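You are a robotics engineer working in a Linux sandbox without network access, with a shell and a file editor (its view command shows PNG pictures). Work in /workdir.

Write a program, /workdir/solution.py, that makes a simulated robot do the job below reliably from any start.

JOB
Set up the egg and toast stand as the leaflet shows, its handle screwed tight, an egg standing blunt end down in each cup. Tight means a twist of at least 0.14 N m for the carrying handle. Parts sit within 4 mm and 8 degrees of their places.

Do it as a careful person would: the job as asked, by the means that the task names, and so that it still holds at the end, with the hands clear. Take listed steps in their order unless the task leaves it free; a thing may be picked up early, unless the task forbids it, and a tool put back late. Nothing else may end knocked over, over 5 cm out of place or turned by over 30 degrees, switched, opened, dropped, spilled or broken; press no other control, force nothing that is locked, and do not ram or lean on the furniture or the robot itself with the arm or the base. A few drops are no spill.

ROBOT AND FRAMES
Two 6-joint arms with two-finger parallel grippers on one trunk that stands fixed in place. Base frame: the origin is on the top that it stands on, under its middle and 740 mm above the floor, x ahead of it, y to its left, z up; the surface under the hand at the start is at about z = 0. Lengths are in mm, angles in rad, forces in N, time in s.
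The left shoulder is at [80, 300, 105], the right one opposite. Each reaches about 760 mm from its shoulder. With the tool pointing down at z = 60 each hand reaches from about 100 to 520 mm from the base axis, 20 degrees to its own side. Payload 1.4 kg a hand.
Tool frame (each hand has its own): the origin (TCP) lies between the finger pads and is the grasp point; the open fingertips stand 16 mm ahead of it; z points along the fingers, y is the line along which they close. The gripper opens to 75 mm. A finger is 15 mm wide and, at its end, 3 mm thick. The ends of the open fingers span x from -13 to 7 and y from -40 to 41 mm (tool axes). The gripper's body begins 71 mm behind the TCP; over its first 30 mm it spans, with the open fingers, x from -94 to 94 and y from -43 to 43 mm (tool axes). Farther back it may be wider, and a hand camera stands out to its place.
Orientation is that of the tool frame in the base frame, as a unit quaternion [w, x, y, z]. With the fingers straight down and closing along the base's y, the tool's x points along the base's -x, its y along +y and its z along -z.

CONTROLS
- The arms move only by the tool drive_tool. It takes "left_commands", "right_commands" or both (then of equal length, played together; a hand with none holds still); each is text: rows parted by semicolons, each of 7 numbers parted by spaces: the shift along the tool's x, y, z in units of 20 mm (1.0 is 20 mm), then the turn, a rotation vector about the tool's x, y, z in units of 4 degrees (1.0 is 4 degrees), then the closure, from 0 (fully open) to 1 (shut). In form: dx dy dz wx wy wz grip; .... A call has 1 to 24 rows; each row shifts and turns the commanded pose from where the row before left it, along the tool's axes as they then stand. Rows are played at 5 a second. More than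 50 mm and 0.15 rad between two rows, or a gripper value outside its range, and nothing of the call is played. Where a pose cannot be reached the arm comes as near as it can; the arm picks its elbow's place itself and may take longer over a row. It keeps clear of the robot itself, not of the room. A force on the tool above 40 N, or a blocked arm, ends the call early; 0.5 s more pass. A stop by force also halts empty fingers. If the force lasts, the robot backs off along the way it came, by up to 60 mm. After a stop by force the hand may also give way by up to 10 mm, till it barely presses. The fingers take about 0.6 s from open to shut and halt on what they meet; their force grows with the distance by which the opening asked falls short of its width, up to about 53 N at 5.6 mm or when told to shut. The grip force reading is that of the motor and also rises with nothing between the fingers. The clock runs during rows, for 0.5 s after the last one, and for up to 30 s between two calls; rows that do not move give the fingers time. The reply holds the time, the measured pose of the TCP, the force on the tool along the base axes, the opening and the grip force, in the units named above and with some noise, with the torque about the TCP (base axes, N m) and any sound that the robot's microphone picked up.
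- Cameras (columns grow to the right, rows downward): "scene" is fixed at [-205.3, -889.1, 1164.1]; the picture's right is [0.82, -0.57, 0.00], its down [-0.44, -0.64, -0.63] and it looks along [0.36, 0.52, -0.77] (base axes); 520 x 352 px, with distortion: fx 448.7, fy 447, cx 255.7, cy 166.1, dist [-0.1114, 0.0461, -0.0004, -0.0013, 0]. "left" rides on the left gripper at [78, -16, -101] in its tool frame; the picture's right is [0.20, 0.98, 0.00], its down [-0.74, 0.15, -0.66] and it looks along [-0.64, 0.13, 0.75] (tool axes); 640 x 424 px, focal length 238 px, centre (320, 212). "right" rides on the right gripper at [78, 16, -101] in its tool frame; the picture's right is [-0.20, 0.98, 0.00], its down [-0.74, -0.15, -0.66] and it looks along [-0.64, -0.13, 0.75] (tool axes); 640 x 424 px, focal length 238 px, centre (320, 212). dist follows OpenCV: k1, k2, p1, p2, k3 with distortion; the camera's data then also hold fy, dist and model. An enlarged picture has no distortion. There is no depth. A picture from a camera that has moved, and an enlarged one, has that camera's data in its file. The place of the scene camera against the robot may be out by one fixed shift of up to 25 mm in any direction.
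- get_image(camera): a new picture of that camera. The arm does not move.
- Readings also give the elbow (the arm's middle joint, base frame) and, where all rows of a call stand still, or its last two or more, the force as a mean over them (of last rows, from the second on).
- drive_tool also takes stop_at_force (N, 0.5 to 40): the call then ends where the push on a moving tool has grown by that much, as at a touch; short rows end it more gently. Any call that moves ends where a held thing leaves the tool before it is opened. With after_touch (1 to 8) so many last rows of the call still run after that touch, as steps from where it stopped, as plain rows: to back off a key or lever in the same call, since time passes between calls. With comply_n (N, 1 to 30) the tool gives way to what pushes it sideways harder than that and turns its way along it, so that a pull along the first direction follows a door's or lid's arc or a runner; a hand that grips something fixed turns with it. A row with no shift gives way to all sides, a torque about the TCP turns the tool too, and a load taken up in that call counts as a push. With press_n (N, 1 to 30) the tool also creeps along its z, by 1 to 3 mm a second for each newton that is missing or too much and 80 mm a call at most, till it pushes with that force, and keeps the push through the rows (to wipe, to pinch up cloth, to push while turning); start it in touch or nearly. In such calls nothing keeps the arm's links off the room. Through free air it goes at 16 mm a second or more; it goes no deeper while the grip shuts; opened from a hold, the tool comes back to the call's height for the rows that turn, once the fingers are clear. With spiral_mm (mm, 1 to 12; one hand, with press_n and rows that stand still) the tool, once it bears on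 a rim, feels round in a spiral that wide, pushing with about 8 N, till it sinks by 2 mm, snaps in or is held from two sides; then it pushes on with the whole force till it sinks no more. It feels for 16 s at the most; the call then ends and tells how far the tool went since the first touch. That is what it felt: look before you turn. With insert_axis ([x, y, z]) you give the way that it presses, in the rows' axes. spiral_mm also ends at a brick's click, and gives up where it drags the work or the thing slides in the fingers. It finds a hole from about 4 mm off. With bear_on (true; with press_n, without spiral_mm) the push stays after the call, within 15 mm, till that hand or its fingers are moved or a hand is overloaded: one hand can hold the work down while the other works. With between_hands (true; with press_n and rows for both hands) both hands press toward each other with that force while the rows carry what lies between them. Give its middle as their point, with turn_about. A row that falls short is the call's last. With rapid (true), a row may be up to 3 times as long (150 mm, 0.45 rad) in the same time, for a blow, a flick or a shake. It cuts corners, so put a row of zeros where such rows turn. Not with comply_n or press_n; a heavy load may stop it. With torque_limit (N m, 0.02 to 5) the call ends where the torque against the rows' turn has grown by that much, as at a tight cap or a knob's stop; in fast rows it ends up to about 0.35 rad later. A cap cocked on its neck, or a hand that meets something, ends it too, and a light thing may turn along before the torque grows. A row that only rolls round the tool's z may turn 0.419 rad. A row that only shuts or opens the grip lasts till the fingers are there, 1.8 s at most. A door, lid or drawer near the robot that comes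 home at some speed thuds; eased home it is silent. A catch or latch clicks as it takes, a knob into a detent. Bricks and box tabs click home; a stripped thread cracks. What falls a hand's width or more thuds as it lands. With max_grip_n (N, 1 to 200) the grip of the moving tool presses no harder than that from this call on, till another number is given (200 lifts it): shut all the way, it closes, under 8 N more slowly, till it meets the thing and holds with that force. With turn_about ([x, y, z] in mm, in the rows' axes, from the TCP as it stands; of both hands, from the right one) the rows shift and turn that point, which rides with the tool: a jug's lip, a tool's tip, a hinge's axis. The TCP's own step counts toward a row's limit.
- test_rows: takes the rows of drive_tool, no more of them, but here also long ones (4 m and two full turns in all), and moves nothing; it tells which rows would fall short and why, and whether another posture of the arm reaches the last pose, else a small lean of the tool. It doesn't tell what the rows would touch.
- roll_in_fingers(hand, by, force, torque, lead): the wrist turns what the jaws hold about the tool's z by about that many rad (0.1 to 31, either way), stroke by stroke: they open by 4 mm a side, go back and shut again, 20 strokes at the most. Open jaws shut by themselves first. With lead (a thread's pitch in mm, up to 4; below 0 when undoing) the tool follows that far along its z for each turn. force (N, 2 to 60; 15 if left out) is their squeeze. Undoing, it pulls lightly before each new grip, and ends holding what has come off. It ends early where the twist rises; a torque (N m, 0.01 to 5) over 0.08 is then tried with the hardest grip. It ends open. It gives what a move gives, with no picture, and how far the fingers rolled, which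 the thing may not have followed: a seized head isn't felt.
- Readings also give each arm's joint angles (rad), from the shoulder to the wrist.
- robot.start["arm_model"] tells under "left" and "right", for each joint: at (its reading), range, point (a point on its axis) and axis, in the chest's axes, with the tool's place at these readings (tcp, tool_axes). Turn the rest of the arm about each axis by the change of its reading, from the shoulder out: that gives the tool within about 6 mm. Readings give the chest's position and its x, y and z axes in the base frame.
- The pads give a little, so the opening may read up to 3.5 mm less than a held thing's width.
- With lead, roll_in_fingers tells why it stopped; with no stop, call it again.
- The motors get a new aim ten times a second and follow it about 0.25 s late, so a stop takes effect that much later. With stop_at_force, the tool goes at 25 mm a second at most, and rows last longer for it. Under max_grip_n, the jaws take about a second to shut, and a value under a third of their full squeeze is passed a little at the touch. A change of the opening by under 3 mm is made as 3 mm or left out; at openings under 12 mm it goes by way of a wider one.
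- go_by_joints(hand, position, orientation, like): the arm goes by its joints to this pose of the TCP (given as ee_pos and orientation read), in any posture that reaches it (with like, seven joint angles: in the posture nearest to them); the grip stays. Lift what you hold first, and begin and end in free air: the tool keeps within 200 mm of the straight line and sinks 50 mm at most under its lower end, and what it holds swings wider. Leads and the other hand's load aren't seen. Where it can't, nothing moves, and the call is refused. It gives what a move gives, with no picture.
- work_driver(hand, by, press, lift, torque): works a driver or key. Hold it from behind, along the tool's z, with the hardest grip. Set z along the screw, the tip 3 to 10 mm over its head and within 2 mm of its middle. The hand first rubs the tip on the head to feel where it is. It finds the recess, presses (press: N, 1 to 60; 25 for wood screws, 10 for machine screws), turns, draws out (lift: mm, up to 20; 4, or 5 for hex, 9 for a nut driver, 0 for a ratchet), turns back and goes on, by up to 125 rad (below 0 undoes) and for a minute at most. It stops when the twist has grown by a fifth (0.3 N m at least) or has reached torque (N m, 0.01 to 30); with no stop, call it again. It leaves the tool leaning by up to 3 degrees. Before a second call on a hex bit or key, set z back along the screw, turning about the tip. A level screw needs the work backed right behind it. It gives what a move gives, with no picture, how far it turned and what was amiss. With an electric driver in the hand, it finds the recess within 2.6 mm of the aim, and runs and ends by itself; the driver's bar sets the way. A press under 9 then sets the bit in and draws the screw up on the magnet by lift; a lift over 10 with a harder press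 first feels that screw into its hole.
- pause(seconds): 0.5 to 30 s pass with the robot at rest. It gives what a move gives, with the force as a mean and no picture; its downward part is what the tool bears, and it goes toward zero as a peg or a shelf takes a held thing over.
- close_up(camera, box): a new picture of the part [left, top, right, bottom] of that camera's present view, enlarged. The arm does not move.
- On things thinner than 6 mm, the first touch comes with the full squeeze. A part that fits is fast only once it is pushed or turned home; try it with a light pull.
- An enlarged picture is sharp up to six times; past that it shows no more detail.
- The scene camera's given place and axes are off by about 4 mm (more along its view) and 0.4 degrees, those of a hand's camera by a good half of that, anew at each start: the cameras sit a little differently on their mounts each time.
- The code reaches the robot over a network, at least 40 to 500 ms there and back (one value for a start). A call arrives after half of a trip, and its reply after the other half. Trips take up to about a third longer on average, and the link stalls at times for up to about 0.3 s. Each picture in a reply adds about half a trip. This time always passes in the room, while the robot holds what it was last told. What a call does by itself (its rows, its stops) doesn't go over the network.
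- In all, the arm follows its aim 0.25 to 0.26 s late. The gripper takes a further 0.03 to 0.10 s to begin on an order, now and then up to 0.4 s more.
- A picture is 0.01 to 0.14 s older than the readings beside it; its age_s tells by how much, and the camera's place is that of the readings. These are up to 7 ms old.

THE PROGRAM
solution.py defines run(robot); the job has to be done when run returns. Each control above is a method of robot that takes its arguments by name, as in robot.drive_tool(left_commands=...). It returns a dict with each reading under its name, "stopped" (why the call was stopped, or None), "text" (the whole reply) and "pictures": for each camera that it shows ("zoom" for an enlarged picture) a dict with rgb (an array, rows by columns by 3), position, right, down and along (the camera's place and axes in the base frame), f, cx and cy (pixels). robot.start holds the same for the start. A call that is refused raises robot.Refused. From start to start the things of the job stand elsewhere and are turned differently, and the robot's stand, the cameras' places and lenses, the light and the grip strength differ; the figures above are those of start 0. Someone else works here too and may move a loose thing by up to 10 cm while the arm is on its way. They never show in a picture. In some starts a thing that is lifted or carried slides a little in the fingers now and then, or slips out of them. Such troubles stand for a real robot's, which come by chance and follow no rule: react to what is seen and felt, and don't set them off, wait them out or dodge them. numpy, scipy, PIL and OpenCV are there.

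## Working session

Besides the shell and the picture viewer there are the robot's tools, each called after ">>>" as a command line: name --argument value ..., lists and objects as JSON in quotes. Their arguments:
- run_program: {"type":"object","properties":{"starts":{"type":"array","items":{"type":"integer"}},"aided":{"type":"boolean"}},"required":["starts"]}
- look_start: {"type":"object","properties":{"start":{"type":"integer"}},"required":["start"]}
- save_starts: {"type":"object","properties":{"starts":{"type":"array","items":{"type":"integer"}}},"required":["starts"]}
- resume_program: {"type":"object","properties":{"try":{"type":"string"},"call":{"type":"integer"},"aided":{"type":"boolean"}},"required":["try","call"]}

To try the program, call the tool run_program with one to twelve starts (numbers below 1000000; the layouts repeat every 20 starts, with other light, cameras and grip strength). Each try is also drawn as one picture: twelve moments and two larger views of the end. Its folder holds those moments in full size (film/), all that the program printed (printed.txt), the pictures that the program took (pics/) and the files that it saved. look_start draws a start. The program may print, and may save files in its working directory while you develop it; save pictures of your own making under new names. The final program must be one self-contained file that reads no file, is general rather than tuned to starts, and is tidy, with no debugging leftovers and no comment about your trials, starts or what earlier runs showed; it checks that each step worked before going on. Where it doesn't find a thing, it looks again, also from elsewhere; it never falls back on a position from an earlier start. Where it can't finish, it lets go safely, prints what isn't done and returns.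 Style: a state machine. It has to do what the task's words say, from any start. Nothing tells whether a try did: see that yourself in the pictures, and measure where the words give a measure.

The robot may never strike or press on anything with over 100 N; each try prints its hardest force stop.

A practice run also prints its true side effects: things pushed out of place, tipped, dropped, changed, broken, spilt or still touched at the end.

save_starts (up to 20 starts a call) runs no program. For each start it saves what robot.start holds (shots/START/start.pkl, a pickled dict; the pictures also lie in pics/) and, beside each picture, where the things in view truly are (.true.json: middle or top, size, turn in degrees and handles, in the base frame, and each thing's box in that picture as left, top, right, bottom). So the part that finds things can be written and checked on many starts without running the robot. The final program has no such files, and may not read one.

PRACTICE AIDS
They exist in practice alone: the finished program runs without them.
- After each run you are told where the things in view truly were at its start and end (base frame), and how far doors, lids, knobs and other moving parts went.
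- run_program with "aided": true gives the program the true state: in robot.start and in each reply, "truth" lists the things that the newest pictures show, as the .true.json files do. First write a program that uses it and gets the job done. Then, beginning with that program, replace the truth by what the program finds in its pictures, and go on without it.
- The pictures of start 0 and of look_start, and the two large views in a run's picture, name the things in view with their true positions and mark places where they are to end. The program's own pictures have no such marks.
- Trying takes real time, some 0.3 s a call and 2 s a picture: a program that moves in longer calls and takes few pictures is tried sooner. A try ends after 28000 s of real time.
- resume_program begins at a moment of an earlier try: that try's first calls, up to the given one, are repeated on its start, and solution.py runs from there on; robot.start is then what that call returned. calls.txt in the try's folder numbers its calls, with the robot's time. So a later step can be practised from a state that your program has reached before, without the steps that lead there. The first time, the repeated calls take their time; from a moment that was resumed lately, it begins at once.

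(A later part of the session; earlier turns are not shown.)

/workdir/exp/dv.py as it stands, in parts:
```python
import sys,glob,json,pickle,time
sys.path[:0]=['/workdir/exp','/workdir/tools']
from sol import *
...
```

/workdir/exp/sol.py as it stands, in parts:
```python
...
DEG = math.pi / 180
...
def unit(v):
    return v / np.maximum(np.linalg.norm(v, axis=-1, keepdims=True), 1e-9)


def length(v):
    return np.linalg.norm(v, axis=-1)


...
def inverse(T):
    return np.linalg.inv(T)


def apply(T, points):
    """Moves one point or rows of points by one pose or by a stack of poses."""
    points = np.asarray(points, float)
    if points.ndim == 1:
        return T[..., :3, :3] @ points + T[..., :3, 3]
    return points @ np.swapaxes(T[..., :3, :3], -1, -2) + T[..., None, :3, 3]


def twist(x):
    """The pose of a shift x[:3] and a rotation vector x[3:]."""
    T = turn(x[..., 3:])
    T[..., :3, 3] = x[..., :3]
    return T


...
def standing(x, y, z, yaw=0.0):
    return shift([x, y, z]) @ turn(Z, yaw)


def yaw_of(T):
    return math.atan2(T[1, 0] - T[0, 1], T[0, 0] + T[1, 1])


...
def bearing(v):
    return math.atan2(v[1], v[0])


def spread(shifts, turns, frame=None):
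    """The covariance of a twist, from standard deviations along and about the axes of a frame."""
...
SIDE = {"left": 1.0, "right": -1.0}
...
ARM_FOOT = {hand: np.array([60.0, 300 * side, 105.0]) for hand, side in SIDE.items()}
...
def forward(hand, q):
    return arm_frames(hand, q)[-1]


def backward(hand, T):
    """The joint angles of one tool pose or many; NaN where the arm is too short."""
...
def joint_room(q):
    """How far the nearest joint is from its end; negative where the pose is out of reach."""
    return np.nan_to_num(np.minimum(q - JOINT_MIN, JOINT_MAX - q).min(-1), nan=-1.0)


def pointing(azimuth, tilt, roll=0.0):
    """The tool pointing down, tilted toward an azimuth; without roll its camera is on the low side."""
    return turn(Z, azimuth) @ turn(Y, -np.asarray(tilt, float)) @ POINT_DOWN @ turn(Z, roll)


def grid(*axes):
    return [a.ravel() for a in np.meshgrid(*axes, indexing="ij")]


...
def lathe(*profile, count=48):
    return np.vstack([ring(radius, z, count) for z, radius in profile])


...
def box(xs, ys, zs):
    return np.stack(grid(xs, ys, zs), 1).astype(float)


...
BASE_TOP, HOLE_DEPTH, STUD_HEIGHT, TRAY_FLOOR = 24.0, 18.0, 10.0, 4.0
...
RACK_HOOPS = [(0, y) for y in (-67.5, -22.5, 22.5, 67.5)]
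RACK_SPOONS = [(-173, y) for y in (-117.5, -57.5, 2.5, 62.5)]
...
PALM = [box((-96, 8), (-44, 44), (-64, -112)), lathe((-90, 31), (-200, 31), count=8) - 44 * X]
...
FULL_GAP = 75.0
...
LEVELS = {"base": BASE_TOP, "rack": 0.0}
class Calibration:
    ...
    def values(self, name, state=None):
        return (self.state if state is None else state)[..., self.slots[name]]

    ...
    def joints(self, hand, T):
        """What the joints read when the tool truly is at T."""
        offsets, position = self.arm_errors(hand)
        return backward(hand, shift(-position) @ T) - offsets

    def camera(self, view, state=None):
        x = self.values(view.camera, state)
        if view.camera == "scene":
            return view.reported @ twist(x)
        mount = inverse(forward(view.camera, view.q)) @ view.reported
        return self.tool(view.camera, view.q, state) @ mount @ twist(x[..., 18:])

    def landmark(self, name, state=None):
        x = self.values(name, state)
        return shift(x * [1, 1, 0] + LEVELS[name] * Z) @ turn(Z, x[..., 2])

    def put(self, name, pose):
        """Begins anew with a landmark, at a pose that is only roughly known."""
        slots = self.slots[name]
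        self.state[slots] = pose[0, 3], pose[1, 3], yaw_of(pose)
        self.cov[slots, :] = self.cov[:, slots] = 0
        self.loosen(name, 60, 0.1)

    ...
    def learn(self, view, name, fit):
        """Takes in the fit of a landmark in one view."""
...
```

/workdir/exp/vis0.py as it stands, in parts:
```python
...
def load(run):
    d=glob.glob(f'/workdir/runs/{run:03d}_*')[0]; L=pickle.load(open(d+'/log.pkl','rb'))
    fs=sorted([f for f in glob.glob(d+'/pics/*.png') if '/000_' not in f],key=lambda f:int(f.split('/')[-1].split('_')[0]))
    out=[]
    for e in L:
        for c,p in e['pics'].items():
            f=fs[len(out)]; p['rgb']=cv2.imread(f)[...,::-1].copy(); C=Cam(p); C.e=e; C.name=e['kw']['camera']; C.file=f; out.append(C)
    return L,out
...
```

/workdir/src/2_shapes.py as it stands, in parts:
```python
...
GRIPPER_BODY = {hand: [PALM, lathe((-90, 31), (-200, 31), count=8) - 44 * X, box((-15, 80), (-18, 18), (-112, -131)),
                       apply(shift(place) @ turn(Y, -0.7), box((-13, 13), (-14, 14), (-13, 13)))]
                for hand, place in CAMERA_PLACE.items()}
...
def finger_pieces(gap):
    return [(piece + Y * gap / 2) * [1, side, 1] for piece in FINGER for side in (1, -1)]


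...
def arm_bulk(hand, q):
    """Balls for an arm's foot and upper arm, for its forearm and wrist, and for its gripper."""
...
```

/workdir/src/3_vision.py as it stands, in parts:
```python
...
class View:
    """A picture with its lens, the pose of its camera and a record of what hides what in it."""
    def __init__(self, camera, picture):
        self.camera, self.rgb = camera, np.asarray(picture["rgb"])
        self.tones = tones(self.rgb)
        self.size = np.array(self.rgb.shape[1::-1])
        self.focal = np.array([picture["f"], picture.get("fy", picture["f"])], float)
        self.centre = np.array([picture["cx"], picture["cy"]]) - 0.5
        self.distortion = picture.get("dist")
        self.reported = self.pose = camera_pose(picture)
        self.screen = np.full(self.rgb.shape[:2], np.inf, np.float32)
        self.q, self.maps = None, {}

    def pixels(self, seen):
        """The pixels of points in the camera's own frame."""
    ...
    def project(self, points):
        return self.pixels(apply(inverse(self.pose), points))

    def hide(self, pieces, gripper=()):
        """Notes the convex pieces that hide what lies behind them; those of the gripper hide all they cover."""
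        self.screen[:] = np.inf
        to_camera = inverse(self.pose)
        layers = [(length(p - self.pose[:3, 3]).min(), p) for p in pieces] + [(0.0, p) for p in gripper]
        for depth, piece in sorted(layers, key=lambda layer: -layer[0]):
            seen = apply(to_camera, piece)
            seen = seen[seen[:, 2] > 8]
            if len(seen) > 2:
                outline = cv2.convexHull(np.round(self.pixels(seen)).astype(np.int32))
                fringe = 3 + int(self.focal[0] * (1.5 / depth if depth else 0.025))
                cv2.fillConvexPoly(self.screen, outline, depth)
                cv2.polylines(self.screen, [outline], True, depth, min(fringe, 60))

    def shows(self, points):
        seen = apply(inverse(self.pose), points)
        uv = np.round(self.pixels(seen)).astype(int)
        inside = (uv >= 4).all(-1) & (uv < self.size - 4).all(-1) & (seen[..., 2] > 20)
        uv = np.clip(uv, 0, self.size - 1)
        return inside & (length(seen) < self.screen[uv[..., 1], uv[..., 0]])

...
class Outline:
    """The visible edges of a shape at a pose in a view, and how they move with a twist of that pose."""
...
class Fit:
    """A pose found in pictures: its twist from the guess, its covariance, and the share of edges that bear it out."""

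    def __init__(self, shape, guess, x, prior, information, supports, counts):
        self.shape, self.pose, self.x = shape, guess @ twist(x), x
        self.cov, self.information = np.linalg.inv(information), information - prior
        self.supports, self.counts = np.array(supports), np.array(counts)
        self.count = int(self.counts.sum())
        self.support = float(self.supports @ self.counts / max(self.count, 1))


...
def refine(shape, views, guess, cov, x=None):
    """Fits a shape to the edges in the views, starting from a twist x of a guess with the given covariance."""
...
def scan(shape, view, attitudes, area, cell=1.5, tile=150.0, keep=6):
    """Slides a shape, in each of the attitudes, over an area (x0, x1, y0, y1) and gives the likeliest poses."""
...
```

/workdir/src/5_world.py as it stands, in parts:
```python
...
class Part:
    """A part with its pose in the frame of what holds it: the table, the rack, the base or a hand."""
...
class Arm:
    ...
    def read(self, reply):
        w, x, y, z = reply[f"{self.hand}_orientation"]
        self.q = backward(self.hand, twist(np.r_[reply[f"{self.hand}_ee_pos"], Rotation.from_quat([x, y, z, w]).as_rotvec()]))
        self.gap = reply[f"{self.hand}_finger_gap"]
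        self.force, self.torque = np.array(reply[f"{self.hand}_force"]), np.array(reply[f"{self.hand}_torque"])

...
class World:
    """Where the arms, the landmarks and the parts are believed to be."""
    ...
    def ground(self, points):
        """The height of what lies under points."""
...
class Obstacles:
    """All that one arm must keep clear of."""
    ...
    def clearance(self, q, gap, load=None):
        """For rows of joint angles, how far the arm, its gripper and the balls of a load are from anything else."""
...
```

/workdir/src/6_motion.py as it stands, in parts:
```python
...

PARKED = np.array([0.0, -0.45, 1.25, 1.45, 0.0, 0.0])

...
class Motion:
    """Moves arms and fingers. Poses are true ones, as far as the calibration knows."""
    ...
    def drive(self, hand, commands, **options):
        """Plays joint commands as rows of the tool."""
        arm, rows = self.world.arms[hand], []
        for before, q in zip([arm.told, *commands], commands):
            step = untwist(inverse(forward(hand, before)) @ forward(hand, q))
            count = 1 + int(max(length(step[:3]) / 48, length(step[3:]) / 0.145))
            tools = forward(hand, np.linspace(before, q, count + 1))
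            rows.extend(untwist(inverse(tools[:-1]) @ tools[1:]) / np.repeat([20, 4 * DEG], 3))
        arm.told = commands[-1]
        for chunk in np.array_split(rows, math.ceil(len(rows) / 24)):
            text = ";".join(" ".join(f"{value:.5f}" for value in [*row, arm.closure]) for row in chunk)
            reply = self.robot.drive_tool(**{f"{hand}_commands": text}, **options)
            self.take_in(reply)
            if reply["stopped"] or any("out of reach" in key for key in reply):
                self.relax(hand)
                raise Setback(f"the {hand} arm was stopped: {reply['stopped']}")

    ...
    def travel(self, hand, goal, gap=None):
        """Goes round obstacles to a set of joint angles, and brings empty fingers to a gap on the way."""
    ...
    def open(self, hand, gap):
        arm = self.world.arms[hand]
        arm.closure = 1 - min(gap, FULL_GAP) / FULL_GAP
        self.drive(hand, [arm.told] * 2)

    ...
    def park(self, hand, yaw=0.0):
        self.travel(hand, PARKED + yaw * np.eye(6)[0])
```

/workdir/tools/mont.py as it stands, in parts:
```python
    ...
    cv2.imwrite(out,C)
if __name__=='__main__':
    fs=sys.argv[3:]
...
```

```bash
cd /workdir && python3 - <<'E'
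p='src/3_vision.py'; s=open(p).read()
s=s.replace('''        self.screen = np.full(self.rgb.shape[:2], np.inf, np.float32)
        self.q, self.maps = None, {}
''','''        self.q, self.arms, self.gripper, self.maps = None, [], [], {}
        self.hide([])
''')
a=s.index('    def hide('); b=s.index('    def shows(')
s=s[:a]+'''    def hide(self, pieces):
        """Notes what the arms and some more convex pieces hide; the camera's own gripper hides all that it covers."""
        self.screen = np.full(self.rgb.shape[:2], np.inf, np.float32)
        to_camera = inverse(self.pose)
        pieces = [apply(to_camera, piece) for piece in pieces + self.arms]
        layers = [(length(piece).min(), piece) for piece in pieces] + [(0.0, piece) for piece in self.gripper]
        for depth, piece in sorted(layers, key=lambda layer: -layer[0]):
            seen = piece[piece[:, 2] > 8]
            if len(seen) > 2:
                outline = cv2.convexHull(np.round(self.pixels(seen)).astype(np.int32))
                fringe = 3 + int(self.focal[0] * (1.5 / depth if depth else 0.025))
                cv2.fillConvexPoly(self.screen, outline, depth)
                cv2.polylines(self.screen, [outline], True, depth, min(fringe, 60))

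'''+s[b:]
open(p,'w').write(s)
p='src/6_motion.py'; s=open(p).read()
s=s.replace("PARKED = np.array([0.0, -0.45, 1.25, 1.45, 0.0, 0.0])","PARKED = np.array([0.0, -0.35, 1.5, 1.4, 0.0, 0.0])")
open(p,'w').write(s)
E
cat > src/7_eyes.py <<'E'
# ---------------------------------------------------------------- looking

CLEAR_RAY = unit(np.array([0, -0.42, 1]))   # through the middle of what the fingers leave free of a hand's picture
BALL = lathe((-1, 0), (-0.5, 0.87), (0, 1), (0.5, 0.87), (1, 0), count=8)


def square(point, half):
    return point[0] - half, point[0] + half, point[1] - half, point[1] + half


class Eyes:
    """Takes pictures and brings what they show into the world."""

    def __init__(self, robot, world):
        self.robot, self.world, self.calibration = robot, world, world.calibration
        self.first = {camera: self.develop(camera, picture) for camera, picture in robot.start["pictures"].items()}

    def furnish(self, view, postures):
        """Gives a view its true pose and the robot's outline, for the arms' joint angles."""
        view.q, view.arms = postures.get(view.camera), []
        view.pose = self.calibration.camera(view)
        for hand, q in postures.items():
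            tool, fingers = self.calibration.tool(hand, q), finger_pieces(self.world.arms[hand].gap)
            links = [ball[:3] + ball[3] * BALL for ball in np.vstack(arm_bulk(hand, q)[:2])]
            view.arms += [np.vstack(pair) for pair in zip(links, links[1:])]
            if hand == view.camera:
                view.gripper = [apply(inverse(view.pose) @ tool, piece) for piece in fingers + [PALM]]
            else:
                view.arms += [apply(tool, piece) for piece in fingers + GRIPPER_BODY[hand]]
        return view

    def postures(self, **changed):
        return {hand: changed.get(hand, arm.q) for hand, arm in self.world.arms.items()}

    def develop(self, camera, picture):
        view = View(camera, picture)
        if camera in SIDE:
            arm = self.world.arms[camera]
            arm.q = backward(camera, view.reported @ inverse(arm.mount))
        return self.furnish(view, self.postures())

    def imagine(self, camera, **changed):
        """A view without a new picture, to work out what a camera would see."""
        view, postures = copy.copy(self.first[camera]), self.postures(**changed)
        if camera in SIDE:
            view.reported = forward(camera, postures[camera]) @ self.world.arms[camera].mount
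        return self.furnish(view, postures)

    def look(self, camera, around=None):
        """A new picture, enlarged round some points if these are given."""
        if around is not None:
            view = self.imagine(camera)
            uv = np.clip(view.project(around), 0, view.size)
            share = max((np.ptp(uv, axis=0) / view.size).max(), 1 / 6)
            if share < 0.9:
                half = share * view.size / 2
                middle = np.clip((uv.min(0) + uv.max(0)) / 2, half, view.size - half)
                frame = [int(round(value)) for value in (*(middle - half), *(middle + half))]
                return self.develop(camera, self.robot.close_up(camera=camera, box=frame)["pictures"]["zoom"])
        return self.develop(camera, self.robot.get_image(camera=camera)["pictures"][camera])

    def screen(self, view, but=None):
        view.hide([apply(self.world.pose(part), piece) for part in self.world.parts if part is not but
                   for piece in part.kind.shape.pieces])

    def sight(self, view, name):
        """Corrects the calibration by a landmark. Tells whether it is where it should be, or None if out of sight."""
        self.screen(view)
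        shape, pose = self.world.shape(name), self.world.frame(name)
        outline = Outline(shape, pose, view)
        if len(outline.uv) < 20 or name != "base" and outline.share < 0.3:
            return None
        fit = refine(shape, [view], pose, self.calibration.doubt(view, name))
        log("sight", name, view.camera, fit.x[:3], 1000 * fit.x[3:], fit.support, fit.count, fit=(fit, [view]))  # DEV
        if fit.support >= 0.6:
            self.calibration.learn(view, name, fit)
        return fit.support >= 0.6

    def orient(self, view):
        return {name: self.sight(view, name) for name in sorted(self.world.landmarks)}

    def find_landmark(self, view, name, area, yaws):
        """Looks for a landmark all over an area."""
        self.screen(view)
        shape, best = self.world.shape(name), (0.6, None, None)
        for _, pose in scan(shape, view, [standing(0, 0, LEVELS[name], yaw) for yaw in yaws], area, 2.5, 700):
            trial = copy.deepcopy(self.calibration)
            trial.put(name, pose)
            doubt = inverse(inverse(trial.doubt(view, name)) + inverse(spread([5, 5, 30], [0.2, 0.2, 0.04])))
            fit = refine(shape, [view], pose, doubt)
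            score = fit.support * min(1.0, 2.5 * Outline(shape, fit.pose, view).share)
            log("  candidate", name, pose[:2, 3], yaw_of(pose) / DEG, fit.support, score)  # DEV
            best = max(best, (score, pose, fit), key=lambda item: item[0])
        _, pose, fit = best
        if fit:
            self.calibration.put(name, pose)
            self.calibration.learn(view, name, fit)
            self.world.landmarks.add(name)
            log("found", name, view.camera, self.calibration.values(name), fit.support, fit=(fit, [view]))  # DEV
        return bool(fit)

    def is_like(self, kind, fit, view, support=0.6):
        """Whether a fit has the edges and the colour of a kind of part."""
        if fit.count < 12 or fit.support < support:
            return False
        body = kind.shape.pieces[-1]
        colour = view.colour(apply(fit.pose, (body[::5] + body.mean(0)) / 2))
        return not kind.tones or colour is not None and (np.clip(colour[1:], *kind.tones) == colour[1:]).all()

    def find_standing(self, view, kind, area):
        """Fits of upright parts of a kind in an area, other than those already known, the clearest first."""
        self.screen(view)
        fits = []
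        for _, pose in scan(kind.shape, view, [standing(0, 0, TRAY_FLOOR)], area, tile=90, keep=12):
            pose[2, 3] = self.world.ground(pose[:3, 3])
            fit = refine(kind.shape, [view], pose, spread([3, 3, 1.5], 0.015), np.zeros(6))
            taken = [self.world.pose(part) for part in self.world.parts] + [other.pose for other in fits]
            ok = self.is_like(kind, fit, view)  # DEV
            body = kind.shape.pieces[-1]  # DEV
            if fit.support > 0.45: log("  cand", kind.name, fit.pose[:3, 3], _, fit.support, Outline(kind.shape, fit.pose, view).share, view.colour(apply(fit.pose, (body[::5] + body.mean(0)) / 2)), ok)  # DEV
            if (self.is_like(kind, fit, view) and Outline(kind.shape, fit.pose, view).share > 0.55
                    and all(length((T - fit.pose)[:2, 3]) > 24 for T in taken)):
                fits.append(fit)
        return sorted(fits, key=lambda fit: -fit.support)

    def viewpoints(self, hand, target, distance, side, roll=None, count=1):
        """Joint angles at which a hand's camera sees a target from about this distance and from about this side."""
        ahead = bearing(target - ARM_FOOT[hand])
        azimuths, tilts, rolls, ranges = grid(ahead + np.arange(-90, 91, 15) * DEG, np.arange(5, 86, 10) * DEG,
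                                              np.arange(-180, 180, 15) * DEG, [0.8, 1.0, 1.25, 1.55])
        tools = pointing(azimuths, tilts, rolls)
        cameras = tools @ self.world.arms[hand].mount
        rays = cameras[:, :3, :3] @ CLEAR_RAY
        tools[:, :3, 3] = target - distance * ranges[:, None] * rays - cameras[:, :3, 3]
        q = self.calibration.joints(hand, tools)
        cost = length(rays + unit(side)) + 0.8 * abs(np.log(ranges)) + 0.06 * length(q - self.world.arms[hand].q)
        if roll is not None:
            cost += 0.4 * abs(q[:, 5] - roll)
        order = [i for i in np.argsort(cost) if joint_room(q[i]) > 0.02]
        obstacles, found = Obstacles(self.world, hand), []
        for start in range(0, min(len(order), 1200), 40):
            some = q[order[start:start + 40]]
            found.extend(some[obstacles.clearance(some, FULL_GAP) > 28])
            if len(found) >= count:
                break
        return found[:count]


E
cat > exp/devhead.py <<'E'


# ---- development only
import pickle, time, traceback
np.set_printoptions(precision=1, suppress=True, linewidth=200)
DEV = dict(lines=[], calls=[], fits=None, t=0.0, truth=None, pics=0)
def log(*items, fit=None):
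    def f(x):
        if isinstance(x, np.ndarray): return '[' + ' '.join(('%.2f' if abs(x).max(initial=0) < 3 else '%.1f') % v for v in x.ravel()) + ']'
        return '%.2f' % x if isinstance(x, (float, np.floating)) else str(x)
    line = '%d %.0fs ' % (len(DEV['calls']), DEV['t']) + ' '.join(map(f, items))
    if fit and DEV['fits'] is not None:
        line += ' #%d' % len(DEV['fits']); DEV['fits'].append((line, fit[0], [copy.copy(v) for v in fit[1]]))
    DEV['lines'].append(line)
class Recorder:
    def __init__(self, robot):
        self.robot, self.start, self.Refused = robot, robot.start, robot.Refused
    @staticmethod
    def slim(r):
        return dict(r, pictures={c: {k: v for k, v in p.items() if k != 'rgb'} for c, p in r.get('pictures', {}).items()})
    def __getattr__(self, name):
        def call(**kw):
            try:
                r = getattr(self.robot, name)(**kw)
            except self.Refused as e:
                DEV['calls'].append((name, kw, str(e))); log('REFUSED', name, e); raise
            DEV['calls'].append((name, kw, self.slim(r))); DEV['t'] = r.get('time', DEV['t'])
            if r.get('pictures') and r.get('truth'): DEV['truth'] = r['truth']
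            if not r.get('pictures'):
                ex = [l for l in r['text'].split('\n') if not l.startswith(('left_', 'right_', 'chest', 'time', 'truth')) and 'joints allow' not in l]
                if ex: log('  !', name, ex)
            return r
        return call
E
cat > exp/devtail.py <<'E'


_run = run
def run(robot):
    t = time.time(); c = time.process_time()
    try:
        _run(Recorder(robot))
    except Exception:
        log(traceback.format_exc()); print(traceback.format_exc()[-600:])
    finally:
        log('real %.0f s, cpu %.0f s' % (time.time() - t, time.process_time() - c))
        open('log.txt', 'w').write('\n'.join(DEV['lines']) + '\n')
        pickle.dump((Recorder.slim(robot.start), DEV['calls']), open('calls.pkl', 'wb'))
E
cat > tools/build.sh <<'E'
#!/bin/bash
# dev build: tools/build.sh [experiment files]; clean build: tools/build.sh final
cd /workdir
if [ "$1" = final ]; then cat src/[0-9]*.py | grep -v '# DEV$' > solution.py
else cat src/[0-9]*.py exp/devhead.py "$@" > exp/sol.py; cat exp/sol.py exp/devtail.py > solution.py; fi
python3 -m py_compile solution.py
E
cat > exp/e6.py <<'E'
def run(robot):
    world = World(robot.start); motion = Motion(robot, world); eyes = Eyes(robot, world)
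    scene = eyes.first["scene"]
    eyes.find_landmark(scene, "rack", (120, 500, -150, 330), np.arange(-24, 25, 3) * DEG)
    eyes.find_landmark(scene, "tray", (120, 500, -750, -300), np.arange(-24, 25, 3) * DEG)
    motion.park("left"); motion.park("right", 0.4)
    middle = (world.frame("rack")[:3, 3] + world.frame("tray")[:3, 3]) / 2
    world.parts += [Part(KINDS["hoop"], "rack", T) for T in RACK_HOOPS] + [Part(KINDS["spoon"], "rack", T) for T in RACK_SPOONS]
    views = []
    for roll in (1.3, 0, -1.3):
        target = world.frame("base")[:3, 3] if "base" in world.landmarks else middle
        motion.travel("right", eyes.viewpoints("right", target, 300, Z, roll)[0])
        view = eyes.look("right"); eyes.orient(view); views.append(view)
        if "base" not in world.landmarks:
            eyes.find_landmark(view, "base", square(middle, 180), np.arange(0, 360, 3) * DEG)
    for name in ("tray", "rack"):
        T = world.frame(name)
        view = eyes.look("scene", apply(T, box((-260, 190), (-200, 200), (0, 100)))); eyes.orient(view); views.append(view)
    motion.travel("right", eyes.viewpoints("right", world.frame("tray")[:3, 3], 330, Z)[0])
    view = eyes.look("right"); eyes.orient(view); views.append(view)
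    for h in ("right", "scene"): log(h, world.calibration.values(h)[:6] * 1000, world.calibration.values(h)[18:21])
    for n in LEVELS: log(n, world.calibration.values(n) * [1, 1, 1 / DEG])
E
tools/build.sh exp/e6.py; cat > tools/dry.py <<'E'
# dry run with an ideal robot and stale pictures
import pickle,sys,os
sys.path.insert(0,'/workdir/exp')
from sol import *
import sol
class R:
    class Refused(Exception): pass
    def __init__(s,n):
        s.start=pickle.load(open(f'/workdir/shots/{n}/start.pkl','rb')); s.r=dict(s.start,pictures={},text='',stopped=None); s.T={h:forward(h,Arm(h,s.start).q) for h in SIDE}
        s.M={h:Arm(h,s.start).mount for h in SIDE}
    def drive_tool(s,**k):
        for h in SIDE:
            for row in k.get(h+'_commands','').split(';') if h+'_commands' in k else []:
                x=np.array(row.split(),float); s.T[h]=s.T[h]@twist(x[:6]*np.repeat([20,4*DEG],3)); s.r['time']+=0.2; s.r[h+'_finger_gap']=75*(1-x[6])
            s.r[h+'_ee_pos']=s.T[h][:3,3].tolist(); s.r[h+'_orientation']=Rotation.from_matrix(s.T[h][:3,:3]).as_quat()[[3,0,1,2]].tolist()
        s.r['time']+=0.7; return dict(s.r)
    def pic(s,c):
        p=dict(s.start['pictures'][c])
        if c in SIDE: T=s.T[c]@s.M[c]; p.update(position=T[:3,3],right=T[:3,0],down=T[:3,1],along=T[:3,2])
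        return p
    def get_image(s,camera): return dict(pictures={camera:s.pic(camera)})
    def close_up(s,camera,box): return dict(pictures={'zoom':s.pic(camera)})
    def __getattr__(s,n): return lambda **k: dict(s.r)
if __name__=='__main__':
    try: sol.run(Recorder(R(int(sys.argv[1]) if sys.argv[1:] else 4)))
    finally: print('\n'.join(DEV['lines'][-25:]))
E
time python3 tools/dry.py 0 | grep -v candidate
```

```text
7 18s   ! drive_tool ['']
8 18s sight rack right [-19.4 -11.4 -6.2] [-9.7 37.6 7.7] 0.06 89
9 18s sight rack scene [0.87 1.26 -1.02] [-1.31 -0.32 -0.91] 0.94 51
9 18s sight tray scene [-0.17 -0.13 0.29] [-0.41 0.80 0.46] 0.73 181
10 18s sight rack scene [0.46 0.74 -0.64] [-0.90 -0.16 -0.60] 0.94 51
10 18s sight tray scene [-0.11 -0.08 0.20] [-0.29 0.67 0.22] 0.73 181
11 21s   ! drive_tool ['']
12 21s sight tray right [-33.1 24.6 -9.1] [25.9 92.2 14.1] 0.23 158
12 21s right [0.00 0.00 0.00 0.00 0.00 0.00] [0.00 0.00 0.00]
12 21s scene [870.6 -191.0 -495.2 2.6 -0.6 0.2] []
12 21s base [0.00 0.00 0.00]
12 21s rack [352.4 136.6 -1.5]
12 21s tray [357.1 -463.2 -1.5]
real	0m6.681s
user	0m8.838s
sys	0m0.636s
```

>>> run_program --starts '[9,13,17,2]' --aided true

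```text
start 9: the program ran to its end; ended at 25 s after 12 calls; force stops 0; side effects: none; picture: runs/010_start9/film.png
truly, at the start (base frame, mm): cruet base middle [279.0, -283.0, 17.0], turned -92.0 degrees; toast hoop middle [301.0, 108.0, 47.0], turned -87.0 degrees; egg cup middle [173.0, -497.0, 25.0], turned -90.0 degrees; boiled egg middle [362.0, -464.0, 31.0], turned 107.0 degrees; egg spoon middle [128.0, 93.0, 57.0], turned -87.0 degrees; toast hoop middle [304.0, 63.0, 47.0], turned -87.0 degrees; egg cup middle [173.0, -580.0, 25.0], turned -90.0 degrees; boiled egg middle [285.0, -500.0, 31.0], turned -90.0 degrees; egg spoon middle [132.0, 33.0, 57.0], turned -87.0 degrees; toast hoop middle [306.0, 18.0, 47.0], turned -87.0 degrees; egg cup middle [-43.0, -547.0, 21.0], turned 128.0 degrees; boiled egg middle [363.0, -580.0, 31.0], turned -90.0 degrees; egg spoon middle [136.0, -27.0, 57.0], turned -87.0 degrees; toast hoop middle [309.0, -27.0, 47.0], turned -87.0 degrees; egg cup middle [284.0, -673.0, 25.0], turned -154.0 degrees; boiled egg middle [285.0, -580.0, 31.0], turned -90.0 degrees
truly, at the end (base frame, mm): cruet base middle [279.0, -283.0, 17.0], turned -92.0 degrees; toast hoop middle [301.0, 108.0, 47.0], turned -87.0 degrees; egg cup middle [173.0, -497.0, 25.0], turned -90.0 degrees; boiled egg middle [362.0, -464.0, 31.0], turned 107.0 degrees; egg spoon middle [128.0, 93.0, 57.0], turned -87.0 degrees; toast hoop middle [304.0, 63.0, 47.0], turned -87.0 degrees; egg cup middle [173.0, -580.0, 25.0], turned -90.0 degrees; boiled egg middle [285.0, -500.0, 31.0], turned -90.0 degrees; egg spoon middle [132.0, 33.0, 57.0], turned -87.0 degrees; toast hoop middle [306.0, 18.0, 47.0], turned -87.0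 degrees; egg cup middle [-43.0, -547.0, 21.0], turned 128.0 degrees; boiled egg middle [363.0, -580.0, 31.0], turned -90.0 degrees; egg spoon middle [136.0, -27.0, 57.0], turned -87.0 degrees; egg cup middle [284.0, -673.0, 25.0], turned -154.0 degrees; boiled egg middle [285.0, -580.0, 31.0], turned -90.0 degrees; egg spoon middle [139.0, -87.0, 57.0], turned -87.0 degrees

start 13: the program ran to its end; ended at 27 s after 12 calls; force stops 0; side effects: none; picture: runs/010_start13/film.png
truly, at the start (base frame, mm): cruet base middle [332.0, -233.0, 17.0], turned -14.0 degrees; toast hoop middle [424.0, 168.0, 47.0], turned -94.0 degrees; egg cup middle [265.0, -445.0, 25.0], turned -90.0 degrees; boiled egg middle [455.0, -447.0, 31.0], turned -90.0 degrees; egg spoon middle [252.0, 176.0, 57.0], turned -94.0 degrees; toast hoop middle [421.0, 123.0, 47.0], turned -94.0 degrees; egg cup middle [265.0, -528.0, 25.0], turned -90.0 degrees; boiled egg middle [377.0, -447.0, 31.0], turned -90.0 degrees; egg spoon middle [247.0, 116.0, 57.0], turned -94.0 degrees; toast hoop middle [418.0, 78.0, 47.0], turned -94.0 degrees; egg cup middle [257.0, -651.0, 25.0], turned 153.0 degrees; boiled egg middle [455.0, -527.0, 31.0], turned -90.0 degrees; egg spoon middle [243.0, 56.0, 57.0], turned -94.0 degrees; toast hoop middle [414.0, 33.0, 47.0], turned -94.0 degrees; egg cup middle [383.0, -600.0, 25.0], turned 49.0 degrees; boiled egg middle [377.0, -527.0, 31.0], turned -90.0 degrees
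truly, at the end (base frame, mm): cruet base middle [332.0, -233.0, 17.0], turned -14.0 degrees; toast hoop middle [424.0, 168.0, 47.0], turned -94.0 degrees; egg cup middle [265.0, -445.0, 25.0], turned -90.0 degrees; boiled egg middle [455.0, -447.0, 31.0], turned -90.0 degrees; egg spoon middle [252.0, 176.0, 57.0], turned -94.0 degrees; toast hoop middle [421.0, 123.0, 47.0], turned -94.0 degrees; egg cup middle [265.0, -528.0, 25.0], turned -90.0 degrees; boiled egg middle [377.0, -447.0, 31.0], turned -90.0 degrees; egg spoon middle [247.0, 116.0, 57.0], turned -94.0 degrees; toast hoop middle [418.0, 78.0, 47.0], turned -94.0 degrees; egg cup middle [257.0, -651.0, 25.0], turned 153.0 degrees; boiled egg middle [455.0, -527.0, 31.0], turned -90.0 degrees; egg spoon middle [243.0, 56.0, 57.0], turned -94.0 degrees; toast hoop middle [414.0, 33.0, 47.0], turned -94.0 degrees; egg cup middle [383.0, -600.0, 25.0], turned 49.0 degrees; boiled egg middle [377.0, -527.0, 31.0], turned -90.0 degrees

start 17: the program ran to its end; ended at 27 s after 12 calls; force stops 0; side effects: none; picture: runs/010_start17/film.png
truly, at the start (base frame, mm): cruet base middle [391.0, -194.0, 17.0], turned -85.0 degrees; toast hoop middle [435.0, 202.0, 47.0], turned -98.0 degrees; egg cup middle [287.0, -365.0, 25.0], turned 8.0 degrees; boiled egg middle [463.0, -400.0, 31.0], turned -90.0 degrees; egg spoon middle [263.0, 222.0, 57.0], turned -98.0 degrees; toast hoop middle [429.0, 158.0, 47.0], turned -98.0 degrees; egg cup middle [273.0, -480.0, 25.0], turned -90.0 degrees; boiled egg middle [385.0, -400.0, 31.0], turned -90.0 degrees; egg spoon middle [255.0, 163.0, 57.0], turned -98.0 degrees; toast hoop middle [422.0, 113.0, 47.0], turned -98.0 degrees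; egg cup middle [292.0, -604.0, 25.0], turned 174.0 degrees; boiled egg middle [463.0, -480.0, 31.0], turned -90.0 degrees; egg spoon middle [246.0, 103.0, 57.0], turned -98.0 degrees; toast hoop middle [416.0, 69.0, 47.0], turned -98.0 degrees; egg cup middle [357.0, -567.0, 25.0], turned -90.0 degrees; boiled egg middle [385.0, -480.0, 31.0], turned -90.0 degrees
truly, at the end (base frame, mm): cruet base middle [391.0, -194.0, 17.0], turned -85.0 degrees; toast hoop middle [435.0, 202.0, 47.0], turned -98.0 degrees; egg cup middle [287.0, -365.0, 25.0], turned 8.0 degrees; boiled egg middle [463.0, -400.0, 31.0], turned -90.0 degrees; toast hoop middle [429.0, 158.0, 47.0], turned -98.0 degrees; egg cup middle [273.0, -480.0, 25.0], turned -90.0 degrees; boiled egg middle [385.0, -400.0, 31.0], turned -90.0 degrees; toast hoop middle [422.0, 113.0, 47.0], turned -98.0 degrees; egg cup middle [292.0, -604.0, 25.0], turned 174.0 degrees; boiled egg middle [463.0, -480.0, 31.0], turned -90.0 degrees; egg spoon middle [246.0, 103.0, 57.0], turned -98.0 degrees; toast hoop middle [416.0, 69.0, 47.0], turned -98.0 degrees; egg cup middle [357.0, -567.0, 25.0], turned -90.0 degrees; boiled egg middle [385.0, -480.0, 31.0], turned -90.0 degrees; egg spoon middle [238.0, 44.0, 57.0], turned -98.0 degrees; salt pot middle [328.0, -475.0, 33.0], turned 63.0 degrees

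start 2: the program ran to its end; ended at 26 s after 12 calls; force stops 0; side effects: none; picture: runs/010_start2/film.png
truly, at the start (base frame, mm): cruet base middle [298.0, -197.0, 17.0], turned -164.0 degrees; toast hoop middle [361.0, 213.0, 47.0], turned -92.0 degrees; egg cup middle [193.0, -391.0, 25.0], turned -87.0 degrees; boiled egg middle [383.0, -384.0, 31.0], turned -87.0 degrees; egg spoon middle [188.0, 214.0, 57.0], turned -92.0 degrees; toast hoop middle [359.0, 168.0, 47.0], turned -92.0 degrees; egg cup middle [198.0, -474.0, 25.0], turned -87.0 degrees; boiled egg middle [305.0, -388.0, 31.0], turned -87.0 degrees; egg spoon middle [186.0, 154.0, 57.0], turned -92.0 degrees; toast hoop middle [358.0, 123.0, 47.0], turned -92.0 degrees; egg cup middle [211.0, -588.0, 25.0], turned 104.0 degrees; boiled egg middle [388.0, -464.0, 31.0], turned -87.0 degrees; egg spoon middle [184.0, 94.0, 57.0], turned -92.0 degrees; toast hoop middle [356.0, 78.0, 47.0], turned -92.0 degrees; egg cup middle [276.0, -549.0, 25.0], turned 5.0 degrees; boiled egg middle [310.0, -468.0, 31.0], turned -87.0 degrees
truly, at the end (base frame, mm): cruet base middle [298.0, -197.0, 17.0], turned -164.0 degrees; toast hoop middle [361.0, 213.0, 47.0], turned -92.0 degrees; egg cup middle [193.0, -391.0, 25.0], turned -87.0 degrees; boiled egg middle [383.0, -384.0, 31.0], turned -87.0 degrees; egg spoon middle [188.0, 214.0, 57.0], turned -92.0 degrees; toast hoop middle [359.0, 168.0, 47.0], turned -92.0 degrees; egg cup middle [198.0, -474.0, 25.0], turned -87.0 degrees; boiled egg middle [305.0, -388.0, 31.0], turned -87.0 degrees; egg spoon middle [186.0, 154.0, 57.0], turned -92.0 degrees; toast hoop middle [358.0, 123.0, 47.0], turned -92.0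 degrees; egg cup middle [211.0, -588.0, 25.0], turned 104.0 degrees; boiled egg middle [388.0, -464.0, 31.0], turned -87.0 degrees; egg spoon middle [184.0, 94.0, 57.0], turned -92.0 degrees; toast hoop middle [356.0, 78.0, 47.0], turned -92.0 degrees; egg cup middle [276.0, -549.0, 25.0], turned 5.0 degrees; boiled egg middle [310.0, -468.0, 31.0], turned -87.0 degrees
```

```bash
cd /workdir; for d in runs/01[0-3]*; do echo $d; grep -v candidate $d/log.txt; done
```

```text
runs/010_start13
0 0s found rack scene [327.3 93.4 -0.1] 0.95
0 0s found tray scene [349.0 -523.3 0.0] 0.98
4 12s found base right [331.8 -227.9 -0.2] 0.66
6 17s sight base right [1.96 0.09 -0.10] [4.5 -1.0 6.0] 0.91 374
6 17s sight rack right [7.8 -4.6 1.4] [5.3 -2.5 19.0] 0.95 73
6 17s sight tray right [-1.12 -0.18 -2.78] [7.4 -2.3 1.2] 0.89 99
8 23s sight base right [0.30 0.54 -0.65] [-4.9 6.9 3.5] 0.91 414
8 23s sight rack right [1.24 -0.19 -1.71] [-5.2 1.0 -5.5] 0.97 90
9 23s sight base scene [-0.89 1.42 1.57] [-0.83 1.96 2.40] 0.99 200
9 23s sight tray scene [-0.95 0.65 0.90] [1.5 1.2 3.4] 1.00 63
10 23s sight base scene [-0.24 0.16 0.08] [-0.07 -0.55 0.39] 0.93 271
10 23s sight rack scene [-0.93 0.33 1.07] [1.6 -1.2 -4.0] 0.95 129
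12 27s sight base right [-2.7 -3.0 -3.0] [-2.6 7.2 -1.6] 0.83 146
12 27s sight tray right [-0.58 -1.56 2.58] [-6.0 -2.5 -5.1] 1.00 110
12 27s right [8.2 -6.1 -4.1 11.8 44.0 23.6] [1.58 0.39 -1.01]
12 27s scene [-2697.1 -4642.8 14603.3 3.1 0.5 2.0] []
12 27s base [331.7 -229.9 -13.5]
12 27s rack [337.9 84.0 -4.0]
12 27s tray [358.2 -531.3 0.8]
12 27s real 27 s, cpu 5 s
runs/010_start17
0 0s found rack scene [331.8 113.7 -0.1] 0.83
0 0s found tray scene [353.0 -497.1 0.0] 0.97
4 11s found base right [388.5 -199.3 1.6] 0.78
6 17s sight base right [1.4 -5.7 -0.0] [1.55 0.79 2.34] 0.87 423
6 17s sight rack right [23.2 10.8 -0.2] [1.7 -5.4 -34.5] 0.95 76
6 17s sight tray right [-3.6 2.1 -1.9] [5.1 0.8 -7.9] 0.96 91
8 23s sight base right [1.55 -1.91 1.61] [-2.3 4.3 3.4] 0.76 391
8 23s sight rack right [1.01 -0.55 0.85] [2.83 -0.74 0.47] 0.97 72
9 23s sight base scene [0.40 0.12 0.24] [-0.18 2.14 1.00] 0.91 345
9 23s sight tray scene [0.06 -0.43 -0.56] [3.3 0.1 0.2] 0.91 89
10 23s sight base scene [0.02 0.02 -0.05] [0.22 0.90 0.13] 0.90 395
10 23s sight rack scene [-0.32 0.48 0.53] [0.55 -0.71 -2.27] 0.78 68
12 27s sight base right [-2.5 -3.3 -0.3] [-8.1 3.0 1.1] 1.00 112
12 27s sight tray right [0.50 0.30 0.03] [-0.8 -1.6 -3.3] 0.90 112
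12 27s right [-1.9 -11.3 0.1 51.1 -30.3 -36.9] [3.4 -0.9 -1.4]
12 27s scene [-8850.3 3304.1 9399.8 -4.3 -3.6 -1.0] []
12 27s base [389.4 -194.4 94.5]
12 27s rack [342.2 121.4 -8.1]
12 27s tray [364.2 -487.0 0.2]
12 27s real 27 s, cpu 5 s
runs/010_start2
0 0s found rack scene [303.4 137.6 -0.0] 0.92
0 0s found tray scene [313.1 -459.9 0.1] 0.98
4 10s found base right [298.8 -197.6 -2.9] 0.87
6 16s sight base right [-2.38 1.19 -0.10] [2.5 1.2 7.2] 0.98 387
6 16s sight rack right [-19.7 -19.6 -1.0] [-3.0 -0.7 3.7] 0.90 83
6 16s sight tray right [-8.5 2.7 -1.1] [3.1 0.2 -10.6] 0.99 88
8 22s sight base right [1.4 -4.1 0.1] [-5.4 1.4 2.7] 0.87 413
8 22s sight rack right [1.30 -0.19 1.43] [5.4 -1.7 0.2] 0.98 99
9 22s sight base scene [0.61 0.13 1.00] [0.07 0.46 -0.96] 0.97 396
9 22s sight tray scene [-2.1 -3.0 2.4] [-0.87 2.29 -1.94] 0.99 173
10 22s sight base scene [0.63 0.38 0.79] [-0.67 0.06 -0.43] 0.99 310
10 22s sight rack scene [-1.57 -1.33 2.15] [1.24 1.84 -0.55] 0.98 91
12 26s sight base right [3.1 3.2 -4.3] [6.2 -5.3 -1.9] 0.91 232
12 26s sight tray right [-0.23 -0.24 2.17] [-8.6 -1.8 -1.2] 0.99 107
12 26s right [-4.1 -7.2 -3.4 5.4 7.8 -10.1] [1.05 -0.11 -1.74]
12 26s scene [-7686.2 6103.9 -15413.4 -4.7 0.5 -6.9] []
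12 26s base [300.3 -195.9 -164.4]
12 26s rack [282.4 124.5 -2.2]
12 26s tray [292.5 -473.8 3.1]
12 26s real 27 s, cpu 5 s
runs/010_start9
0 0s found rack scene [230.1 33.9 0.1] 0.90
0 0s found tray scene [265.9 -564.0 -0.0] 0.93
4 11s sight tray right [-13.0 -27.9 0.6] [-9.5 -8.3 -41.4] 0.96 52
4 11s found base right [277.4 -281.2 -1.6] 0.93
6 16s sight base right [1.5 3.6 0.0] [0.9 2.9 4.7] 1.00 418
6 16s sight rack right [1.33 0.28 0.36] [1.4 -0.5 -3.7] 0.93 57
6 16s sight tray right [-0.65 0.28 -2.95] [9.0 -1.8 4.4] 0.83 100
8 21s sight base right [-0.42 1.68 0.78] [2.5 3.9 1.4] 1.00 376
8 21s sight rack right [0.17 0.49 0.16] [0.82 -1.01 -0.39] 0.97 77
9 21s sight base scene [0.60 -0.32 0.65] [-0.02 1.09 -0.07] 0.99 369
9 21s sight tray scene [-1.8 -1.0 3.1] [-1.67 -0.11 -1.91] 0.94 184
10 21s sight base scene [0.22 -0.17 0.59] [0.77 1.66 0.43] 1.00 388
10 21s sight rack scene [-0.58 -0.10 0.73] [1.24 0.79 1.49] 0.92 77
12 25s sight base right [2.92 -0.09 -0.63] [0.86 -0.77 -0.80] 0.99 110
12 25s sight tray right [0.38 0.75 0.81] [-4.0 4.2 -0.7] 0.90 125
12 25s right [-3.4 -7.6 2.0 16.5 6.6 -40.8] [2.99 0.03 -1.52]
12 25s scene [8342.0 13608.0 -1339.0 -6.1 3.7 -0.3] []
12 25s base [280.1 -280.7 -91.8]
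12 25s rack [230.5 13.1 3.1]
12 25s tray [265.3 -584.7 -0.2]
12 25s real 26 s, cpu 5 s
```

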